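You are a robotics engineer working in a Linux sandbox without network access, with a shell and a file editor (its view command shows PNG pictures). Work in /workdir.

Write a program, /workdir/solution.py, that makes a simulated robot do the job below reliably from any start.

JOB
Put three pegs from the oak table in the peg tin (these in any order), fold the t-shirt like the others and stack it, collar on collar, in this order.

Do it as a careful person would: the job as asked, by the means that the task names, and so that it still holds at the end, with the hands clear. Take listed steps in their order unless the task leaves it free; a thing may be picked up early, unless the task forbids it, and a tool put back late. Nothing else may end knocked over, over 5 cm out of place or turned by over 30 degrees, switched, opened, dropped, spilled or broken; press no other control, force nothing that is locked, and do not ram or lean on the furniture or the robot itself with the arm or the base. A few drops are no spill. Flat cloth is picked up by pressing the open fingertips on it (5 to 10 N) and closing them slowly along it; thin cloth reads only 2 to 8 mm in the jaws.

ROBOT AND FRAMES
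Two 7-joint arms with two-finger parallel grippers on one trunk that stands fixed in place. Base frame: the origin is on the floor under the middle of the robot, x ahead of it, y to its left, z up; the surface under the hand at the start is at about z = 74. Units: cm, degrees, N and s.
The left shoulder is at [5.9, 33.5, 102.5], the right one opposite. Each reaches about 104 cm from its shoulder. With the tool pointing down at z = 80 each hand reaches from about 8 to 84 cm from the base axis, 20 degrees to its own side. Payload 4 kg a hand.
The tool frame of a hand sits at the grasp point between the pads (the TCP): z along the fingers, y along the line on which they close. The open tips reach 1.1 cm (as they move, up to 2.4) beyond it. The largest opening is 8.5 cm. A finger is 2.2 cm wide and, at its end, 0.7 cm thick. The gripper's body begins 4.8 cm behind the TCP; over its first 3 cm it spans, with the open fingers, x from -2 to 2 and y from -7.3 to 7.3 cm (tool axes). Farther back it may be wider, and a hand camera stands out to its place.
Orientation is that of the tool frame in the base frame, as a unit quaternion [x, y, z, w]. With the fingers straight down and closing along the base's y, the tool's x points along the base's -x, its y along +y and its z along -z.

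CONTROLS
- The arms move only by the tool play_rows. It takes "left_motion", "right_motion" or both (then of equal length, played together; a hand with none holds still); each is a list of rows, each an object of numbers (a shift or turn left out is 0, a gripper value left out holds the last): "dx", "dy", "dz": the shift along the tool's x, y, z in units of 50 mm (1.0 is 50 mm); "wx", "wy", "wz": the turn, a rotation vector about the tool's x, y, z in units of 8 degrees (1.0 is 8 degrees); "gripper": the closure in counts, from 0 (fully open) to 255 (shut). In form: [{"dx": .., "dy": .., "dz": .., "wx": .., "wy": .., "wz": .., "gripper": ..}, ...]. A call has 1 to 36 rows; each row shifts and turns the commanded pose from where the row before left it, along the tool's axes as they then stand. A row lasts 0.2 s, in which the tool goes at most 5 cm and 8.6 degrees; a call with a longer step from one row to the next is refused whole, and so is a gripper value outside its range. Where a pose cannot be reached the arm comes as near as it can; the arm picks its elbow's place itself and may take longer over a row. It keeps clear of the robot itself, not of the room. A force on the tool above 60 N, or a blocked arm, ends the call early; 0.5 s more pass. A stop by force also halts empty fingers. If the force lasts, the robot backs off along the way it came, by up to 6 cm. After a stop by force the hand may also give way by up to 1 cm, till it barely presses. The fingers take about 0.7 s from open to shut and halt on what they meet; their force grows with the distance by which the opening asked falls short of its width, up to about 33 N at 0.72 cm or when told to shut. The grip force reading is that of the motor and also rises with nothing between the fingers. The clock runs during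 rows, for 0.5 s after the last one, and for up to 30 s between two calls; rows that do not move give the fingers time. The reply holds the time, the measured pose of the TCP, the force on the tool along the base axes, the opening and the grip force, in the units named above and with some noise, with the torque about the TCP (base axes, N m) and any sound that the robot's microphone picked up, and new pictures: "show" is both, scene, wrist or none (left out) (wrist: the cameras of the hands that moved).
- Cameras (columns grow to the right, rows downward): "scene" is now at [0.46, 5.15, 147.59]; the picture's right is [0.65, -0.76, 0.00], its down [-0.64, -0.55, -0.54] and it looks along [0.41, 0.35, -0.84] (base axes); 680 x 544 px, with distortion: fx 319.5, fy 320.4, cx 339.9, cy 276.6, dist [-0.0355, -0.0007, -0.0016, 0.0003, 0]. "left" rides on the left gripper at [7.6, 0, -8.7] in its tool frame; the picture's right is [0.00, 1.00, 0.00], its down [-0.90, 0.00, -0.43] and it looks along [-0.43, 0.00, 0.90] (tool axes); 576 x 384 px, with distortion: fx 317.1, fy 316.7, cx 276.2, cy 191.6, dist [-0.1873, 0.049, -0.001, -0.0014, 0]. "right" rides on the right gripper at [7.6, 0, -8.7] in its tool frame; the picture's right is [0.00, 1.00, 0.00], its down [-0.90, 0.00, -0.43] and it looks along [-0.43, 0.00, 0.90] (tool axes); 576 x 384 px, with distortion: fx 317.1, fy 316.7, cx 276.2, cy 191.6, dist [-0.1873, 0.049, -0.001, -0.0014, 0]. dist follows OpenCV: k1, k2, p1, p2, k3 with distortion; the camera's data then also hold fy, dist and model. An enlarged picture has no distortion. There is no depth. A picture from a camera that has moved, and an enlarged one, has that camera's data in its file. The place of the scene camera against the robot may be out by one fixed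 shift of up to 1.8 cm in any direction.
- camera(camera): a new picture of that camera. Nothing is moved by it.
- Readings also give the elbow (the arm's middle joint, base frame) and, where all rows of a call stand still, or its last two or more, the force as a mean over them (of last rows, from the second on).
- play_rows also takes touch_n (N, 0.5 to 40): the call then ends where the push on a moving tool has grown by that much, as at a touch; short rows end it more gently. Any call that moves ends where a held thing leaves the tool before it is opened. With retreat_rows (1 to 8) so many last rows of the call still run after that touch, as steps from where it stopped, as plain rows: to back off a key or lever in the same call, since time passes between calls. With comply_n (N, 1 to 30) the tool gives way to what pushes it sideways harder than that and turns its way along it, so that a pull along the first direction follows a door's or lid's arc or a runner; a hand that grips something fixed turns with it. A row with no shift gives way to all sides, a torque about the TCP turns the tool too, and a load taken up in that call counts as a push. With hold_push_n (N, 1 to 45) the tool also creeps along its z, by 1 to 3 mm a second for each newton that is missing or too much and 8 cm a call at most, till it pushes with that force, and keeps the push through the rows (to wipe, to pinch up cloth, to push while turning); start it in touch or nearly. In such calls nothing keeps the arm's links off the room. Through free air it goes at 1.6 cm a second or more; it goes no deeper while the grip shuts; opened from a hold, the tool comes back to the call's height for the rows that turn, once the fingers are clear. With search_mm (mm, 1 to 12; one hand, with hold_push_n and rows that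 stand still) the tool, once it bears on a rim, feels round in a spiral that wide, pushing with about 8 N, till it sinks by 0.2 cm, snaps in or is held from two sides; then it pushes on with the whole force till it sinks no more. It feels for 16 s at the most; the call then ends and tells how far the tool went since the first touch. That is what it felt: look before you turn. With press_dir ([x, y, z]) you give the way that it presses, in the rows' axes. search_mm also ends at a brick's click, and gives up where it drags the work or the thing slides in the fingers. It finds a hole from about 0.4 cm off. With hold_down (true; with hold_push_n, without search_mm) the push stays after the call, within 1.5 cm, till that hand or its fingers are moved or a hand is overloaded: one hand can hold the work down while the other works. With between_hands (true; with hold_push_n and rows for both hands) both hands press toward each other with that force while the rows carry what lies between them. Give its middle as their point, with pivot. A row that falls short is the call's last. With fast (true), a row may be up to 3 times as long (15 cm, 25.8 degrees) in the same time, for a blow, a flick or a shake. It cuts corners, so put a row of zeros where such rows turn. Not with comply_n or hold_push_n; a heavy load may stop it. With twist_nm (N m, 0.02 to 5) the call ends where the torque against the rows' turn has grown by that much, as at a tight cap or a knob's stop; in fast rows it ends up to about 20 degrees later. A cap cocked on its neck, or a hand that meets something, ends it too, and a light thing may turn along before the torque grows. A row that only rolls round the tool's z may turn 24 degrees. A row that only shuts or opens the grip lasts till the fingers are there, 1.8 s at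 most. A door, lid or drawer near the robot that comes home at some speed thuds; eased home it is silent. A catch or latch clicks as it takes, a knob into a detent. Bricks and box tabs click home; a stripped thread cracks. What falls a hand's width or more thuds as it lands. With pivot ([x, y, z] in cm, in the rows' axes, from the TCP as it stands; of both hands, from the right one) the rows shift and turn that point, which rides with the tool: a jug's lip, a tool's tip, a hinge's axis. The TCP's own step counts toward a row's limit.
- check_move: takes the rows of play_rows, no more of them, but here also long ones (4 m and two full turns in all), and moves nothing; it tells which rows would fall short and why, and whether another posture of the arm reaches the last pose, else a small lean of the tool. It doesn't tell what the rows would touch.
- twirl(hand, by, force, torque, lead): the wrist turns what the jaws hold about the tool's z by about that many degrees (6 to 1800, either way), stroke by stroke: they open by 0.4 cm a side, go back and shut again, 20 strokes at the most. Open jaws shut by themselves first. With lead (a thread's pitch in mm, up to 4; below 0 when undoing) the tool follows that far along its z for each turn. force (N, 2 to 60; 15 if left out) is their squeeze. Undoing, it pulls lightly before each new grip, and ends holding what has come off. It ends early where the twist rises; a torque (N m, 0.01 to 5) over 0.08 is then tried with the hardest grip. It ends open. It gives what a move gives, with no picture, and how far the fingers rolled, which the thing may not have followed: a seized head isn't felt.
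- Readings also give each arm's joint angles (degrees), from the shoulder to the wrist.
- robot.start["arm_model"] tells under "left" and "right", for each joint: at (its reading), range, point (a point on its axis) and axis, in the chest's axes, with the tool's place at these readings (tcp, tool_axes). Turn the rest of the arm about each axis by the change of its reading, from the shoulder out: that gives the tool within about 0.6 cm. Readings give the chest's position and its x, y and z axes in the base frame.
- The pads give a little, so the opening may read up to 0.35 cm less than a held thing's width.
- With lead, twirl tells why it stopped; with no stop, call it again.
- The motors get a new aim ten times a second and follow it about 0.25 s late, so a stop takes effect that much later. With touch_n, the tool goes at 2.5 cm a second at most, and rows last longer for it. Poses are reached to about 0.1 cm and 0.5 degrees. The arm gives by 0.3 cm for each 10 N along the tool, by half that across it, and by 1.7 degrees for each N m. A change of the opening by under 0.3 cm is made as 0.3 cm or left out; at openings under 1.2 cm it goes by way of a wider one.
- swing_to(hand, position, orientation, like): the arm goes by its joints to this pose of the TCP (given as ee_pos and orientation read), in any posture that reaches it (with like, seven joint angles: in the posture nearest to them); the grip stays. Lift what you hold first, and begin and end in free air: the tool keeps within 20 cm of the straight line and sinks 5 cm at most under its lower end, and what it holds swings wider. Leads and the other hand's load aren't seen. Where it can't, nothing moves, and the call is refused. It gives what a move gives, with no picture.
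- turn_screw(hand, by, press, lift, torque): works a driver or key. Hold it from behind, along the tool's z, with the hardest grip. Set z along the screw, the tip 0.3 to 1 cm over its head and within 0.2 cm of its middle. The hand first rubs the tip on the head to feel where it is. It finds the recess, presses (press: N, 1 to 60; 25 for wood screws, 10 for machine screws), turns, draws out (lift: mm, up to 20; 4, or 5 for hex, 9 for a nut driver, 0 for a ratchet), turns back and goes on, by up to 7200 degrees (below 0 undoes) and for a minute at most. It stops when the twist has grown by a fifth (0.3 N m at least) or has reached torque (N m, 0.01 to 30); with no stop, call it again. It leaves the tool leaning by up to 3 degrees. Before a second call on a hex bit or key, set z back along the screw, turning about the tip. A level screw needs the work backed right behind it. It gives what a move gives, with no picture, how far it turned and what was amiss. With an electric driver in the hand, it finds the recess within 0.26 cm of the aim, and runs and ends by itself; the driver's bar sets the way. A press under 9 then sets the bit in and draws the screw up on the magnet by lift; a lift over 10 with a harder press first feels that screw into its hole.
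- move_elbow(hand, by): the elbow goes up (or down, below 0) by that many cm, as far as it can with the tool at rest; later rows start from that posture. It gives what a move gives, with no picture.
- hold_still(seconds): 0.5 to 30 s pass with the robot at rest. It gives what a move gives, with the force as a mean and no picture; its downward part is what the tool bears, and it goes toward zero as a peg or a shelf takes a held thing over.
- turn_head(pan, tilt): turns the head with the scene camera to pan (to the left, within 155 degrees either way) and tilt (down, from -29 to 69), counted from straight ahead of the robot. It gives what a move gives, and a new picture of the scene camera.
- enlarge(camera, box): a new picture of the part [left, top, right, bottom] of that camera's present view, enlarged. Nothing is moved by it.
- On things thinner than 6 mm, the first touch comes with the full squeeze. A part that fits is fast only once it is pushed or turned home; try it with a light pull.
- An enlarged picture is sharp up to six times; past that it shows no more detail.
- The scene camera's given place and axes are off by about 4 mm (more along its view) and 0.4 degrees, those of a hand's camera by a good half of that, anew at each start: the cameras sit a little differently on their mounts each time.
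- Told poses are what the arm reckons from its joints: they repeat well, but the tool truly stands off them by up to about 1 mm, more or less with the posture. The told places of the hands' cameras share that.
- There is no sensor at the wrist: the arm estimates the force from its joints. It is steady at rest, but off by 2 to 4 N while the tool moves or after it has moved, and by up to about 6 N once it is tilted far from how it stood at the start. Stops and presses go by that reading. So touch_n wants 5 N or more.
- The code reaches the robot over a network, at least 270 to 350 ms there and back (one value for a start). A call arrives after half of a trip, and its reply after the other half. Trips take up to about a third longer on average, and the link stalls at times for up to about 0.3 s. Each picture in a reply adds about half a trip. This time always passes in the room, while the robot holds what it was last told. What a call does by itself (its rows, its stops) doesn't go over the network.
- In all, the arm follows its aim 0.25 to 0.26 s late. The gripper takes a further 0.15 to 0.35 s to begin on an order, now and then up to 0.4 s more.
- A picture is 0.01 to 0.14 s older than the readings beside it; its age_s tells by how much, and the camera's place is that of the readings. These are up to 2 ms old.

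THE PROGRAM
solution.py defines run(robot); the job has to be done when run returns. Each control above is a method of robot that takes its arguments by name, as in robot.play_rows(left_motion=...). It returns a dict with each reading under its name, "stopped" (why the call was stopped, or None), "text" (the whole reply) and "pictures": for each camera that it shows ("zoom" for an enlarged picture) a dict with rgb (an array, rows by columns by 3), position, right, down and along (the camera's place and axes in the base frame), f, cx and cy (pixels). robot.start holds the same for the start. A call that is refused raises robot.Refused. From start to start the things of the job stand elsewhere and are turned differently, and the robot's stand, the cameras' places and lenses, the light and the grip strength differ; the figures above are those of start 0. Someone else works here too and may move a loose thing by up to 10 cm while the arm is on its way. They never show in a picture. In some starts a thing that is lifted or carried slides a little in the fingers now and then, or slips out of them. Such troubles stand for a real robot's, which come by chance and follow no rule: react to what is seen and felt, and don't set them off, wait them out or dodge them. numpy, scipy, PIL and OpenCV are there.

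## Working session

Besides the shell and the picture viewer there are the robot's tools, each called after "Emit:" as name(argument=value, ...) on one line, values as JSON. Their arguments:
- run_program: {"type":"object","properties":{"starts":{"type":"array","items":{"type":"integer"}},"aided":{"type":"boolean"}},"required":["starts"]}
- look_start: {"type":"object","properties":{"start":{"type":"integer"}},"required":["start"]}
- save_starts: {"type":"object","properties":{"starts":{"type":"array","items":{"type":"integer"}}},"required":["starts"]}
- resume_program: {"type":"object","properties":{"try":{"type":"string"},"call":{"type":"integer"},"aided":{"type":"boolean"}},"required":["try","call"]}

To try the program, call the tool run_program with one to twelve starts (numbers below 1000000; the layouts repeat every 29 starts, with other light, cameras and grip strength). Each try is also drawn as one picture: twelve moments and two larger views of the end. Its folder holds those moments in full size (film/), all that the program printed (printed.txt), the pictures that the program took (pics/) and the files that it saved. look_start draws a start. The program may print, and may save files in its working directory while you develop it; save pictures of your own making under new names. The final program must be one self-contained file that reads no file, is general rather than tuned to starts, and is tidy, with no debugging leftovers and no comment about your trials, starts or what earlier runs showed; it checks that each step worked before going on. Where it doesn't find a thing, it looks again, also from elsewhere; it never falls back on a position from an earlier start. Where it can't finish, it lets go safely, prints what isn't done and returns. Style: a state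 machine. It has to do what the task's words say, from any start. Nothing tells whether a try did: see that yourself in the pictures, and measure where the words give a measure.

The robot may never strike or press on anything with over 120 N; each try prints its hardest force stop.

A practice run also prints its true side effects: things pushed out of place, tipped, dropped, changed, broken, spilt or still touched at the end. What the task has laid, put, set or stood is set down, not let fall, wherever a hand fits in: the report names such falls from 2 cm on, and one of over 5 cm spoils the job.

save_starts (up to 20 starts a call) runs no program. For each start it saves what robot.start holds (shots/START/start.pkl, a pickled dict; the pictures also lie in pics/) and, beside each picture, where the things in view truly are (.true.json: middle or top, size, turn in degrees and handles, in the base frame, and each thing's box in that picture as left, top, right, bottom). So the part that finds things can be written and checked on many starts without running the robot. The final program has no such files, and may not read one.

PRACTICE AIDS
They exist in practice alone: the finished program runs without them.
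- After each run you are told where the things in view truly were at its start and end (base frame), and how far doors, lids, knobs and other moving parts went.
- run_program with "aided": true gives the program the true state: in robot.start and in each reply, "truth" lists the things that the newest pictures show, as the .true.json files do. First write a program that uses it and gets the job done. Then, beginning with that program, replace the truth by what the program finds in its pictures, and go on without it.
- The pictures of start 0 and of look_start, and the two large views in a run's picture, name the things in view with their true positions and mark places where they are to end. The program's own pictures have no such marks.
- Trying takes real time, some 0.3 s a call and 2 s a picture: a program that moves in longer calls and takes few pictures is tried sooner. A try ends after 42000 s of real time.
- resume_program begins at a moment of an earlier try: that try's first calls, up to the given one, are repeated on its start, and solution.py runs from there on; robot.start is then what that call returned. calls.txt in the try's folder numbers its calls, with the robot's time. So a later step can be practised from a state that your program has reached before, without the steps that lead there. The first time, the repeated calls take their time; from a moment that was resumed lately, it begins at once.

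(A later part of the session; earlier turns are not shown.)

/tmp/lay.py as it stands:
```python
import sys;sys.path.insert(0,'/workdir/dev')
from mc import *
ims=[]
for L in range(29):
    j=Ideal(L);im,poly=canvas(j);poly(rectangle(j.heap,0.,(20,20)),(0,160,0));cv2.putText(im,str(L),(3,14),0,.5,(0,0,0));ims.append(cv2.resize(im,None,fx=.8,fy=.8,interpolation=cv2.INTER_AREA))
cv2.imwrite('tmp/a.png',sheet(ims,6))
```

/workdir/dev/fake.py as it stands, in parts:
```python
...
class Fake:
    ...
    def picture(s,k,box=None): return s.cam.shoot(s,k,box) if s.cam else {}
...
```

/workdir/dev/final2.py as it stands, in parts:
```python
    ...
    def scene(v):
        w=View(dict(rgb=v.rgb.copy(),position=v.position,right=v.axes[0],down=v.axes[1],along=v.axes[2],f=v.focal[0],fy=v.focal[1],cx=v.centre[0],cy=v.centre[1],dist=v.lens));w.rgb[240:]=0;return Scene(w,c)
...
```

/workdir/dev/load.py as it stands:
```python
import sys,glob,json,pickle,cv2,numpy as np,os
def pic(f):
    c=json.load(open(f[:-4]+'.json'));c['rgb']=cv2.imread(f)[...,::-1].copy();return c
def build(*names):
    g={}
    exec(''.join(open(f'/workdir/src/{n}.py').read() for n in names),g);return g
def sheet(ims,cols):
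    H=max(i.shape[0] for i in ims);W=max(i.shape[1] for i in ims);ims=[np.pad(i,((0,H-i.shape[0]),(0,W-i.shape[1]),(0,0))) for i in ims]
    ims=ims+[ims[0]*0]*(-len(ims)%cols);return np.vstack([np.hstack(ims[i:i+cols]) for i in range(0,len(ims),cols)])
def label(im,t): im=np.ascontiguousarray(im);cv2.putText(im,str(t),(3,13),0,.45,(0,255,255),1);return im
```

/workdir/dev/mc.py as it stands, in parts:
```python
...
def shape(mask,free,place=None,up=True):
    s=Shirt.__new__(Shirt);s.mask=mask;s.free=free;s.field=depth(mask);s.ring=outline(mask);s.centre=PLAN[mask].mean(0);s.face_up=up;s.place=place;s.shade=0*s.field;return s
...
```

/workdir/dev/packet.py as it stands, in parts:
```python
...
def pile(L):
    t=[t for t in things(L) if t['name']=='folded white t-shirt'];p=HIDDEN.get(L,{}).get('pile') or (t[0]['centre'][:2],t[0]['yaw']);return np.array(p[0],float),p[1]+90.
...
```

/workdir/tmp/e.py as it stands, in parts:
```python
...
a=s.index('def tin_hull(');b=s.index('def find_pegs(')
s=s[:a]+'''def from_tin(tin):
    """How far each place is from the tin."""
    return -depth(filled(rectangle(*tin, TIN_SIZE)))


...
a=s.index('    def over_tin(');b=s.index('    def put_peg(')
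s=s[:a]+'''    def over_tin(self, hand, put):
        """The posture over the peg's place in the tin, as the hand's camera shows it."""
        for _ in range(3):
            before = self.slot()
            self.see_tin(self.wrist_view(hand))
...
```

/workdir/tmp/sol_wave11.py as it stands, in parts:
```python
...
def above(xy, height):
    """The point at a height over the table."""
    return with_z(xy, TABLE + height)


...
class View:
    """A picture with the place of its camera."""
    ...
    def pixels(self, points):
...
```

Emit:
run_program(starts=[334,336,337,339,340,343,344,346,347,320,321,324])

```text
start 334: the program ran to its end; ended at 363 s after 128 calls; force stops 0; side effects: none; picture: runs/029_start334/film.png
truly, at the start (base frame, cm): peg middle [46.4, 33.5, 74.8], turned -13.0 degrees; dolly tin top [41.3, -19.3, 74.4], turned -101.0 degrees; peg middle [41.2, -43.4, 74.8], turned -176.0 degrees; peg middle [38.7, 14.0, 74.8], turned 24.0 degrees; white t-shirt middle [61.7, 11.2, 77.3], its own corners (two of the hem, then the upper outer ends) [[59.2, 13.1, 77.3], [60.3, 8.1, 74.1], [66.0, 16.1, 74.1], [62.3, -0.9, 74.1]], the middle of its top edge [65.9, 7.6, 74.1], 18% lying open; peg tin middle [41.3, -19.3, 76.2], turned -101.0 degrees; folded white t-shirt middle [67.5, -18.4, 77.1], turned -100.0 degrees; folded white t-shirt middle [68.4, -18.8, 75.0], turned -102.0 degrees
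truly, at the end (base frame, cm): peg middle [42.9, -19.4, 75.2], turned 79.0 degrees; dolly tin top [41.1, -19.3, 74.4], turned -101.0 degrees; peg middle [38.9, -19.3, 75.2], turned -101.0 degrees; peg middle [40.7, -20.1, 75.2], turned -99.0 degrees; white t-shirt middle [67.4, -17.7, 79.6], its own corners (two of the hem, then the upper outer ends) [[79.4, -15.5, 78.7], [78.1, -27.1, 79.4], [73.1, -18.0, 79.4], [72.2, -17.1, 78.8]], the middle of its top edge [79.0, -20.5, 80.1], 26% lying open

start 336: the program ran to its end; ended at 410 s after 142 calls; force stops 0; side effects: none; picture: runs/029_start336/film.png
truly, at the start (base frame, cm): peg middle [50.5, -6.0, 74.8], turned 136.0 degrees; dolly tin top [34.6, -26.1, 74.4], turned -179.0 degrees; peg middle [69.8, 29.1, 74.8], turned -148.0 degrees; peg middle [64.5, -5.4, 74.8], turned -143.0 degrees; white t-shirt middle [57.8, 13.8, 77.3], its own corners (two of the hem, then the upper outer ends) [[54.7, 14.6, 77.3], [57.6, 10.4, 74.1], [60.0, 20.0, 74.1], [62.9, 2.8, 74.1]], the middle of its top edge [63.0, 12.0, 74.1], 18% lying open; folded white t-shirt middle [58.9, -25.1, 77.1], turned -102.0 degrees; folded white t-shirt middle [59.9, -25.4, 75.0], turned -104.0 degrees; peg tin middle [34.6, -26.1, 76.2], turned -179.0 degrees
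truly, at the end (base frame, cm): peg middle [34.6, -23.9, 75.2], turned 0.0 degrees; dolly tin top [34.6, -26.3, 74.4], turned -178.0 degrees; peg middle [34.2, -29.0, 75.2], turned -177.0 degrees; peg middle [33.8, -26.4, 75.2], turned -179.0 degrees; white t-shirt middle [59.0, -25.0, 79.4], its own corners (two of the hem, then the upper outer ends) [[71.9, -23.2, 78.9], [69.3, -34.0, 78.8], [64.6, -23.0, 79.8], [62.7, -27.4, 79.3]], the middle of its top edge [70.1, -27.4, 78.9], 27% lying open

start 337: the program ran to its end; ended at 483 s after 167 calls; force stops 0; side effects: none; picture: runs/029_start337/film.png
truly, at the start (base frame, cm): peg middle [75.1, 17.8, 74.8], turned 36.0 degrees; dolly tin top [74.8, 41.7, 74.4], turned 57.0 degrees; peg middle [86.8, -8.1, 74.8], turned -170.0 degrees; peg middle [55.6, -21.2, 74.8], turned -130.0 degrees; white t-shirt middle [64.3, -6.8, 77.3], its own corners (two of the hem, then the upper outer ends) [[67.2, -8.1, 77.3], [65.0, -3.4, 74.1], [61.1, -12.5, 74.1], [61.2, 5.0, 74.1]], the middle of its top edge [59.4, -4.1, 74.1], 18% lying open; folded white t-shirt middle [47.7, 35.6, 77.1], turned 115.0 degrees; folded white t-shirt middle [47.0, 34.7, 75.0], turned 112.0 degrees; peg tin middle [74.8, 41.7, 76.2], turned 57.0 degrees
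truly, at the end (base frame, cm): peg middle [77.2, 40.4, 75.2], turned -120.0 degrees; dolly tin top [74.9, 41.6, 74.4], turned 57.0 degrees; peg middle [73.0, 43.1, 75.2], turned 52.0 degrees; peg middle [75.3, 42.2, 75.2], turned 57.0 degrees; white t-shirt middle [49.0, 35.2, 79.5], its own corners (two of the hem, then the upper outer ends) [[41.8, 24.9, 79.4], [33.6, 36.9, 79.9], [48.0, 33.0, 80.0], [45.1, 33.8, 79.5]], the middle of its top edge [39.5, 29.8, 78.4], 26% lying open
move_peg: the jaws missed the peg

start 339: the program ran to its end; ended at 446 s after 157 calls; force stops 0; side effects: none; picture: runs/029_start339/film.png
truly, at the start (base frame, cm): peg middle [28.1, -1.7, 74.8], turned -19.0 degrees; dolly tin top [32.4, -33.1, 74.4], turned -104.0 degrees; peg middle [43.7, 35.7, 74.8], turned -37.0 degrees; peg middle [49.7, -3.9, 74.8], turned -98.0 degrees; white t-shirt middle [52.4, 16.0, 77.3], its own corners (two of the hem, then the upper outer ends) [[49.9, 18.1, 77.3], [50.7, 13.0, 74.1], [57.0, 20.7, 74.1], [52.2, 3.9, 74.1]], the middle of its top edge [56.3, 12.2, 74.1], 19% lying open; folded white t-shirt middle [55.8, -29.1, 77.1], turned -95.0 degrees; folded white t-shirt middle [56.7, -29.2, 75.0], turned -98.0 degrees; peg tin middle [32.4, -33.1, 76.2], turned -104.0 degrees
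truly, at the end (base frame, cm): peg middle [34.4, -34.6, 75.2], turned -109.0 degrees; dolly tin top [32.5, -33.1, 74.4], turned -105.0 degrees; peg middle [30.1, -33.7, 75.2], turned -105.0 degrees; peg middle [32.9, -32.1, 75.2], turned 76.0 degrees; white t-shirt middle [55.3, -29.1, 79.5], its own corners (two of the hem, then the upper outer ends) [[68.9, -23.8, 78.4], [65.7, -32.0, 80.0], [60.4, -27.2, 79.3], [58.9, -30.4, 79.5]], the middle of its top edge [66.9, -29.9, 79.0], 27% lying open
move_peg: stopped in row 12 (left hand): the held thing left the tool; the commanded pose is now the measured one

start 340: the program ran to its end; ended at 435 s after 153 calls; force stops 0; side effects: none; picture: runs/029_start340/film.png
truly, at the start (base frame, cm): peg middle [55.3, 39.5, 74.8], turned 41.0 degrees; dolly tin top [30.1, -36.3, 74.4], turned -88.0 degrees; peg middle [29.6, 5.1, 74.8], turned -142.0 degrees; peg middle [36.7, -8.0, 74.8], turned -55.0 degrees; white t-shirt middle [53.3, 14.6, 77.3], its own corners (two of the hem, then the upper outer ends) [[50.2, 15.2, 77.3], [53.4, 11.2, 74.1], [55.1, 20.9, 74.1], [59.1, 4.0, 74.1]], the middle of its top edge [58.7, 13.2, 74.1], 18% lying open; folded white t-shirt middle [55.9, -34.0, 77.1], turned -65.0 degrees; folded white t-shirt middle [56.7, -33.2, 75.0], turned -68.0 degrees; peg tin middle [30.1, -36.3, 76.2], turned -88.0 degrees
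truly, at the end (base frame, cm): peg middle [32.8, -37.5, 75.2], turned -92.0 degrees; dolly tin top [30.3, -36.3, 74.4], turned -88.0 degrees; peg middle [27.7, -37.1, 75.2], turned -84.0 degrees; peg middle [30.3, -36.9, 75.2], turned -87.0 degrees; white t-shirt middle [55.4, -33.9, 79.5], its own corners (two of the hem, then the upper outer ends) [[64.1, -22.9, 78.7], [69.2, -34.4, 79.2], [58.0, -30.4, 79.7], [57.6, -29.3, 80.2]], the middle of its top edge [65.9, -28.3, 79.0], 27% lying open

start 343: the program ran to its end; ended at 501 s after 181 calls; force stops 0; side effects: none; picture: runs/029_start343/film.png
truly, at the start (base frame, cm): peg middle [29.5, -21.5, 74.8], turned 113.0 degrees; dolly tin top [42.7, -10.5, 74.4], turned 50.0 degrees; peg middle [27.1, -0.5, 74.8], turned -5.0 degrees; peg middle [36.3, 21.5, 74.8], turned -59.0 degrees; white t-shirt middle [52.8, 15.9, 77.3], its own corners (two of the hem, then the upper outer ends) [[49.6, 16.2, 77.3], [53.1, 12.5, 74.1], [54.1, 22.3, 74.1], [59.4, 5.7, 74.1]], the middle of its top edge [58.2, 14.9, 74.1], 18% lying open; peg tin middle [42.7, -10.5, 76.2], turned 50.0 degrees; folded white t-shirt middle [48.6, -36.8, 77.1], turned -79.0 degrees; folded white t-shirt middle [49.7, -35.5, 75.0], turned -82.0 degrees
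truly, at the end (base frame, cm): peg middle [45.3, -11.5, 75.2], turned 50.0 degrees; dolly tin top [42.8, -9.8, 74.4], turned 48.0 degrees; peg middle [40.2, -8.6, 75.2], turned -130.0 degrees; peg middle [42.8, -10.0, 75.2], turned -130.0 degrees; white t-shirt middle [48.9, -37.1, 79.8], its own corners (two of the hem, then the upper outer ends) [[59.2, -30.2, 79.2], [60.9, -40.4, 79.1], [51.3, -33.0, 80.3], [54.6, -39.5, 80.5]], the middle of its top edge [60.4, -36.2, 78.6], 25% lying open
move_peg: the jaws missed the peg

start 344: the program ran to its end; ended at 432 s after 158 calls; force stops 0; side effects: none; picture: runs/029_start344/film.png
truly, at the start (base frame, cm): peg middle [41.7, 31.0, 74.8], turned 70.0 degrees; dolly tin top [36.3, -33.2, 74.4], turned 102.0 degrees; peg middle [26.9, 2.6, 74.8], turned -106.0 degrees; peg middle [47.6, -10.1, 74.8], turned -17.0 degrees; white t-shirt middle [56.0, 2.7, 77.3], its own corners (two of the hem, then the upper outer ends) [[52.8, 3.0, 77.3], [56.3, -0.7, 74.1], [57.3, 9.1, 74.1], [62.5, -7.5, 74.1]], the middle of its top edge [61.4, 1.7, 74.1], 18% lying open; peg tin middle [36.3, -33.2, 76.2], turned 102.0 degrees; folded white t-shirt middle [63.4, -38.2, 77.1], turned -108.0 degrees; folded white t-shirt middle [64.3, -38.1, 75.0], turned -110.0 degrees
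truly, at the end (base frame, cm): peg middle [39.4, -33.6, 75.2], turned -78.0 degrees; dolly tin top [36.3, -33.2, 74.4], turned 102.0 degrees; peg middle [33.6, -33.6, 75.2], turned 100.0 degrees; peg middle [36.4, -33.1, 75.2], turned 102.0 degrees; white t-shirt middle [63.0, -37.9, 79.6], its own corners (two of the hem, then the upper outer ends) [[73.8, -40.3, 79.4], [73.6, -47.8, 79.7], [64.8, -41.4, 78.8], [66.9, -41.1, 81.2]], the middle of its top edge [74.4, -41.3, 79.5], 27% lying open

start 346: the program ran to its end; ended at 364 s after 130 calls; force stops 0; side effects: none; picture: runs/029_start346/film.png
truly, at the start (base frame, cm): peg middle [56.3, 39.7, 74.8], turned 23.0 degrees; dolly tin top [39.9, -8.0, 74.4], turned 113.0 degrees; peg middle [44.2, 9.0, 74.8], turned -114.0 degrees; peg middle [54.7, 7.3, 74.8], turned 167.0 degrees; white t-shirt middle [55.5, 23.8, 77.3], its own corners (two of the hem, then the upper outer ends) [[52.5, 24.7, 77.3], [55.2, 20.4, 74.1], [58.0, 29.8, 74.1], [60.0, 12.5, 74.1]], the middle of its top edge [60.6, 21.7, 74.1], 18% lying open; peg tin middle [39.9, -8.0, 76.2], turned 113.0 degrees; folded white t-shirt middle [65.1, -14.5, 77.1], turned -66.0 degrees; folded white t-shirt middle [65.9, -13.6, 75.0], turned -68.0 degrees
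truly, at the end (base frame, cm): peg middle [42.6, -6.7, 75.2], turned 113.0 degrees; dolly tin top [40.1, -8.0, 74.4], turned 113.0 degrees; peg middle [37.7, -8.9, 75.2], turned 113.0 degrees; peg middle [40.3, -8.1, 75.2], turned -67.0 degrees; white t-shirt middle [65.4, -14.9, 79.4], its own corners (two of the hem, then the upper outer ends) [[73.9, -3.7, 79.3], [78.2, -14.7, 79.0], [69.1, -11.2, 78.8], [70.4, -16.0, 80.2]], the middle of its top edge [76.4, -10.7, 79.0], 27% lying open

start 347: the program ran to its end; ended at 516 s after 175 calls; force stops 0; side effects: none; picture: runs/029_start347/film.png
truly, at the start (base frame, cm): peg middle [72.7, 10.3, 74.8], turned 172.0 degrees; dolly tin top [46.4, -16.5, 74.4], turned -88.0 degrees; peg middle [43.1, 12.8, 74.8], turned 144.0 degrees; peg middle [41.1, 39.4, 74.8], turned 142.0 degrees; white t-shirt middle [61.0, 26.9, 77.3], its own corners (two of the hem, then the upper outer ends) [[58.5, 28.8, 77.3], [59.5, 23.8, 74.1], [65.5, 31.7, 74.1], [61.3, 14.8, 74.1]], the middle of its top edge [65.1, 23.2, 74.1], 18% lying open; peg tin middle [46.4, -16.5, 76.2], turned -88.0 degrees; folded white t-shirt middle [67.0, -19.1, 77.1], turned -81.0 degrees; folded white t-shirt middle [68.2, -17.9, 75.0], turned -84.0 degrees
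truly, at the end (base frame, cm): peg middle [48.8, -16.3, 75.2], turned 91.0 degrees; dolly tin top [46.4, -16.4, 74.4], turned -89.0 degrees; peg middle [44.2, -16.2, 75.2], turned 93.0 degrees; peg middle [46.3, -16.3, 75.2], turned 92.0 degrees; white t-shirt middle [66.8, -18.7, 79.5], its own corners (two of the hem, then the upper outer ends) [[78.4, -13.3, 78.9], [79.4, -22.3, 79.2], [72.4, -17.6, 78.9], [71.7, -19.8, 79.2]], the middle of its top edge [78.3, -17.1, 78.9], 26% lying open

start 320: the program ran to its end; ended at 360 s after 127 calls; force stops 0; side effects: none; picture: runs/029_start320/film.png
truly, at the start (base frame, cm): peg middle [41.2, 20.7, 74.8], turned 158.0 degrees; dolly tin top [40.9, -53.2, 74.4], turned 109.0 degrees; peg middle [36.6, -6.3, 74.8], turned 41.0 degrees; peg middle [77.8, -23.9, 74.8], turned 144.0 degrees; white t-shirt middle [60.1, -0.7, 77.3], its own corners (two of the hem, then the upper outer ends) [[57.3, 0.7, 77.3], [59.2, -4.0, 74.1], [63.6, 4.8, 74.1], [62.5, -12.6, 74.1]], the middle of its top edge [64.8, -3.7, 74.1], 18% lying open; peg tin middle [40.9, -53.2, 76.2], turned 109.0 degrees; folded white t-shirt middle [64.3, -52.7, 77.1], turned -87.0 degrees; folded white t-shirt middle [65.4, -52.1, 75.0], turned -89.0 degrees
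truly, at the end (base frame, cm): peg middle [44.1, -52.5, 75.2], turned -74.0 degrees; dolly tin top [41.4, -53.0, 74.4], turned 109.0 degrees; peg middle [40.0, -54.7, 75.2], turned -70.0 degrees; peg middle [41.7, -52.7, 75.2], turned 109.0 degrees; white t-shirt middle [64.0, -52.6, 79.8], its own corners (two of the hem, then the upper outer ends) [[74.1, -49.0, 78.4], [73.0, -55.6, 80.3], [69.8, -51.8, 80.9], [68.6, -51.4, 82.4]], the middle of its top edge [75.2, -51.1, 79.1], 25% lying open; peg tin middle [41.4, -53.0, 76.2], turned 109.0 degrees

start 321: the program ran to its end; ended at 712 s after 251 calls; force stops 0; side effects: none; picture: runs/029_start321/film.png
truly, at the start (base frame, cm): peg middle [31.4, -27.2, 74.8], turned 61.0 degrees; dolly tin top [38.4, -56.4, 74.4], turned 85.0 degrees; peg middle [38.7, 6.3, 74.8], turned -65.0 degrees; peg middle [52.1, -31.5, 74.8], turned -160.0 degrees; white t-shirt middle [56.5, -12.3, 77.3], its own corners (two of the hem, then the upper outer ends) [[53.8, -10.7, 77.3], [55.4, -15.6, 74.1], [60.4, -7.1, 74.1], [58.2, -24.4, 74.1]], the middle of its top edge [61.0, -15.5, 74.1], 18% lying open; peg tin middle [38.4, -56.4, 76.2], turned 85.0 degrees
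truly, at the end (base frame, cm): peg middle [40.9, -56.3, 75.2], turned 87.0 degrees; dolly tin top [38.2, -56.4, 74.4], turned 85.0 degrees; peg middle [38.2, -55.2, 75.2], turned 87.0 degrees; peg middle [35.3, -56.4, 75.2], turned -94.0 degrees; white t-shirt middle [60.6, -53.5, 79.5], its own corners (two of the hem, then the upper outer ends) [[71.8, -51.2, 78.9], [73.3, -57.3, 79.3], [63.9, -48.9, 79.5], [67.6, -55.5, 79.3]], the middle of its top edge [72.2, -51.2, 79.2], 26% lying open; peg tin middle [38.2, -56.4, 76.2], turned 85.0 degrees
move_peg: stopped in row 6 (right hand): the held thing left the tool; the commanded pose is now the measured one
The shirt stands out past the pile by 2.0 cm.

start 324: the program ran to its end; ended at 453 s after 157 calls; force stops 0; side effects: none; picture: runs/029_start324/film.png
truly, at the start (base frame, cm): peg middle [66.6, 24.8, 74.8], turned 165.0 degrees; dolly tin top [35.5, 0.9, 74.4], turned -88.0 degrees; peg middle [38.9, 33.3, 74.8], turned 112.0 degrees; peg middle [29.4, 48.8, 74.8], turned -95.0 degrees; white t-shirt middle [50.5, 38.8, 77.3], its own corners (two of the hem, then the upper outer ends) [[47.5, 39.7, 77.3], [50.2, 35.4, 74.1], [53.0, 44.8, 74.1], [55.0, 27.5, 74.1]], the middle of its top edge [55.6, 36.7, 74.1], 18% lying open; peg tin middle [35.5, 0.9, 76.2], turned -88.0 degrees; folded white t-shirt middle [66.1, 1.9, 77.1], turned -109.0 degrees; folded white t-shirt middle [67.1, 2.0, 75.0], turned -112.0 degrees
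truly, at the end (base frame, cm): peg middle [39.5, 1.8, 75.2], turned 97.0 degrees; dolly tin top [36.0, 1.0, 74.4], turned -88.0 degrees; peg middle [32.9, 1.1, 75.2], turned 83.0 degrees; peg middle [36.2, 1.2, 75.2], turned 93.0 degrees; white t-shirt middle [65.9, 1.8, 79.5], its own corners (two of the hem, then the upper outer ends) [[78.5, 0.1, 78.7], [75.0, -9.5, 78.8], [72.0, 2.0, 79.1], [70.7, -0.2, 79.6]], the middle of its top edge [76.8, -2.9, 79.3], 26% lying open
unfold: stopped in row 4 (right hand): the held thing left the tool; the commanded pose is now the measured one
```

```bash
cd /workdir && cmp solution.py tmp/sol_wave11.py && export OMP_NUM_THREADS=1 OPENBLAS_NUM_THREADS=1 && PX=10 python3 dev/final2.py runs/029_*
```

```text
029_start320 pile fit - reference [-0.1  0.2] 0 | past collar/left 1.2 1.1 fold/right -0.2 -0.7 | size diff [1.  0.4]
029_start321 pile fit - reference [ 0.  -0.3] 0 | past collar/left 0.8 0.3 fold/right 0.1 0.2 | size diff [0.9 0.5]
029_start324 pile fit - reference [ 0.2 -0.2] -1 | past collar/left 0.7 0.8 fold/right -0.6 -0.2 | size diff [0.1 0.6]
029_start334 pile fit - reference [0.  0.2] 0 | past collar/left 1.7 0.6 fold/right -0.4 0.9 | size diff [1.3 1.4]
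029_start336 pile fit - reference [ 0.1 -0.1] 0 | past collar/left 0.7 0.0 fold/right -0.7 1.3 | size diff [-0.   1.3]
029_start337 pile fit - reference [0.4 0.3] -1 | past collar/left 0.4 1.8 fold/right 1.7 -0.5 | size diff [2.1 1.3]
029_start339 pile fit - reference [-0.4 -0. ] 0 | past collar/left 1.2 0.6 fold/right -0.2 -0.1 | size diff [1.  0.6]
029_start340 pile fit - reference [-0.2 -0. ] 0 | past collar/left 0.4 0.8 fold/right -0.3 0.2 | size diff [0.1 1. ]
029_start343 pile fit - reference [0.3 0.1] 0 | past collar/left 1.5 -0.5 fold/right -0.7 -0.1 | size diff [ 0.8 -0.6]
029_start344 pile fit - reference [-0.3 -0. ] 0 | past collar/left 1.0 0.7 fold/right 0.0 -0.6 | size diff [1.  0.2]
029_start346 pile fit - reference [-0.7  2.3] 2 | past collar/left 1.3 0.4 fold/right -0.5 0.5 | size diff [0.8 1. ]
029_start347 pile fit - reference [-0.  -0.1] -1 | past collar/left 0.6 0.3 fold/right -0.2 -0.3 | size diff [0.4 0. ]
```

View /workdir/tmp/a.png

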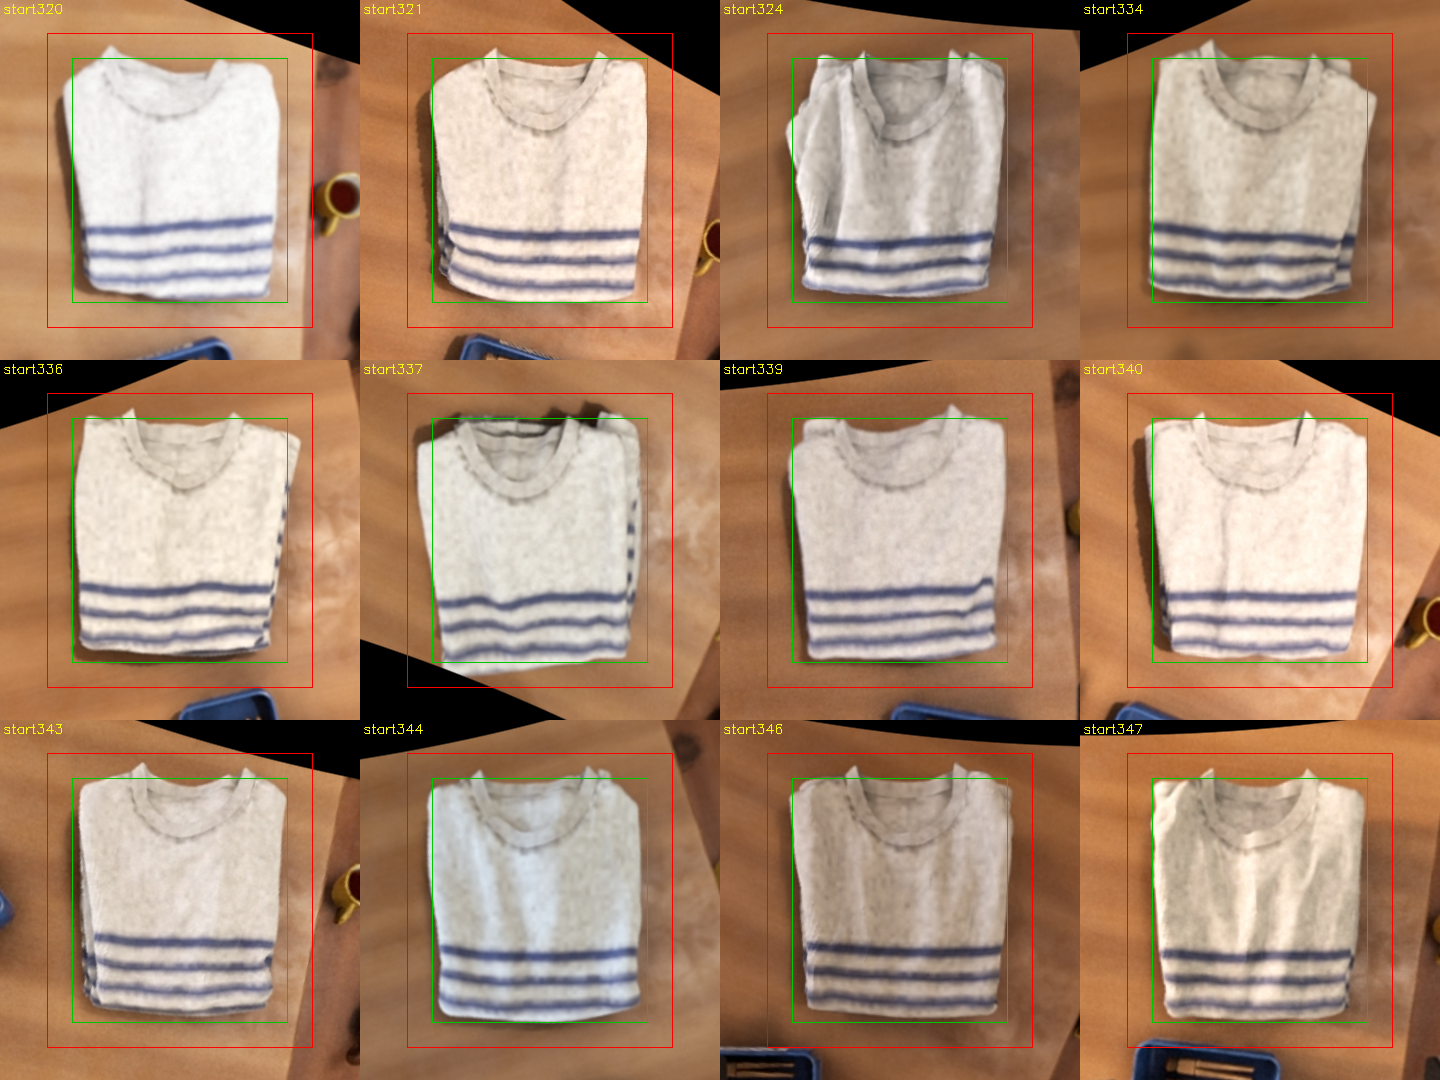

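```bash
cd /workdir && export OMP_NUM_THREADS=1 && ls runs/029_start324/film | tr '\n' ' '; python3 - <<'EOF'
import cv2,numpy as np
ims=[]
for s in (324,320):
    im=cv2.imread(f'runs/029_start{s}/film.png');print(im.shape);ims.append(im[int(im.shape[0]*.52):])
cv2.imwrite('tmp/a.png',np.vstack(ims))
EOF
```

```text
00_0s.png 01_19s.png 02_48s.png 03_69s.png 04_95s.png 05_124s.png 06_156s.png 07_203s.png 08_260s.png 09_307s.png 10_382s.png 11_453s.png (1000, 1280, 3)
(1000, 1280, 3)
```

View /workdir/tmp/a.png

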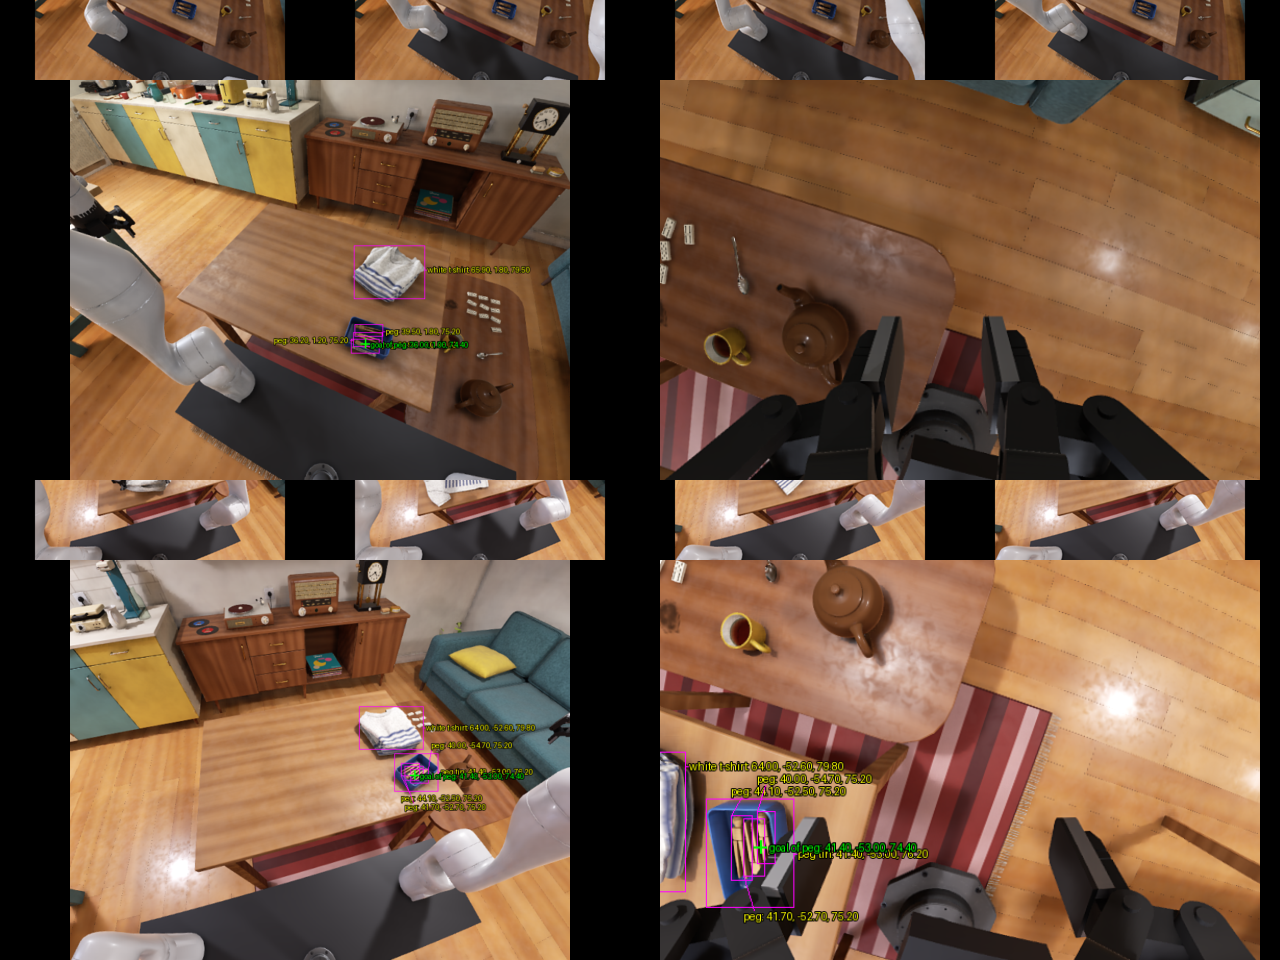

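```bash
cd /workdir && export OMP_NUM_THREADS=1 OPENBLAS_NUM_THREADS=1 && cat > dev/sides.py <<'EOF'
"""sides.py RUNS: the stack in the head's first picture of the table and in the last frame, and the hand's last picture."""
from load import *
globals().update(build('arms','view'))
import packet
ims=[]
for d in sys.argv[1:]:
    c,a=packet.pile(int(d.split('start')[1])%29)
    v=View(pic(sorted(glob.glob(d+'/pics/*scene.png'))[-1]));end=cv2.imread(sorted(glob.glob(d+'/film/*.png'))[-1])
    u=v.pixels(above(c,4))*end.shape[1]/v.rgb.shape[1];r=62*end.shape[1]/v.rgb.shape[1]
    ims.append(label(cv2.resize(cv2.getRectSubPix(end,(int(2*r),int(2*r)),tuple(map(float,u))),(400,400),interpolation=cv2.INTER_CUBIC),d[-8:]))
    w=View(pic([f for f in sorted(glob.glob(d+'/pics/*.png')) if f.endswith(('left.png','right.png')) and pic(f)['position'][2]>114][-1]))
    ims.append(cv2.resize(cv2.getRectSubPix(w.rgb[...,::-1].copy(),(250,250),tuple(map(float,w.pixels(above(c,5))))),(400,400),interpolation=cv2.INTER_CUBIC))
cv2.imwrite('tmp/a.png',sheet(ims,4))
EOF
python3 dev/sides.py runs/029_start{324,320,337,343,347} runs/028_start329
```

```text
(no output)
```

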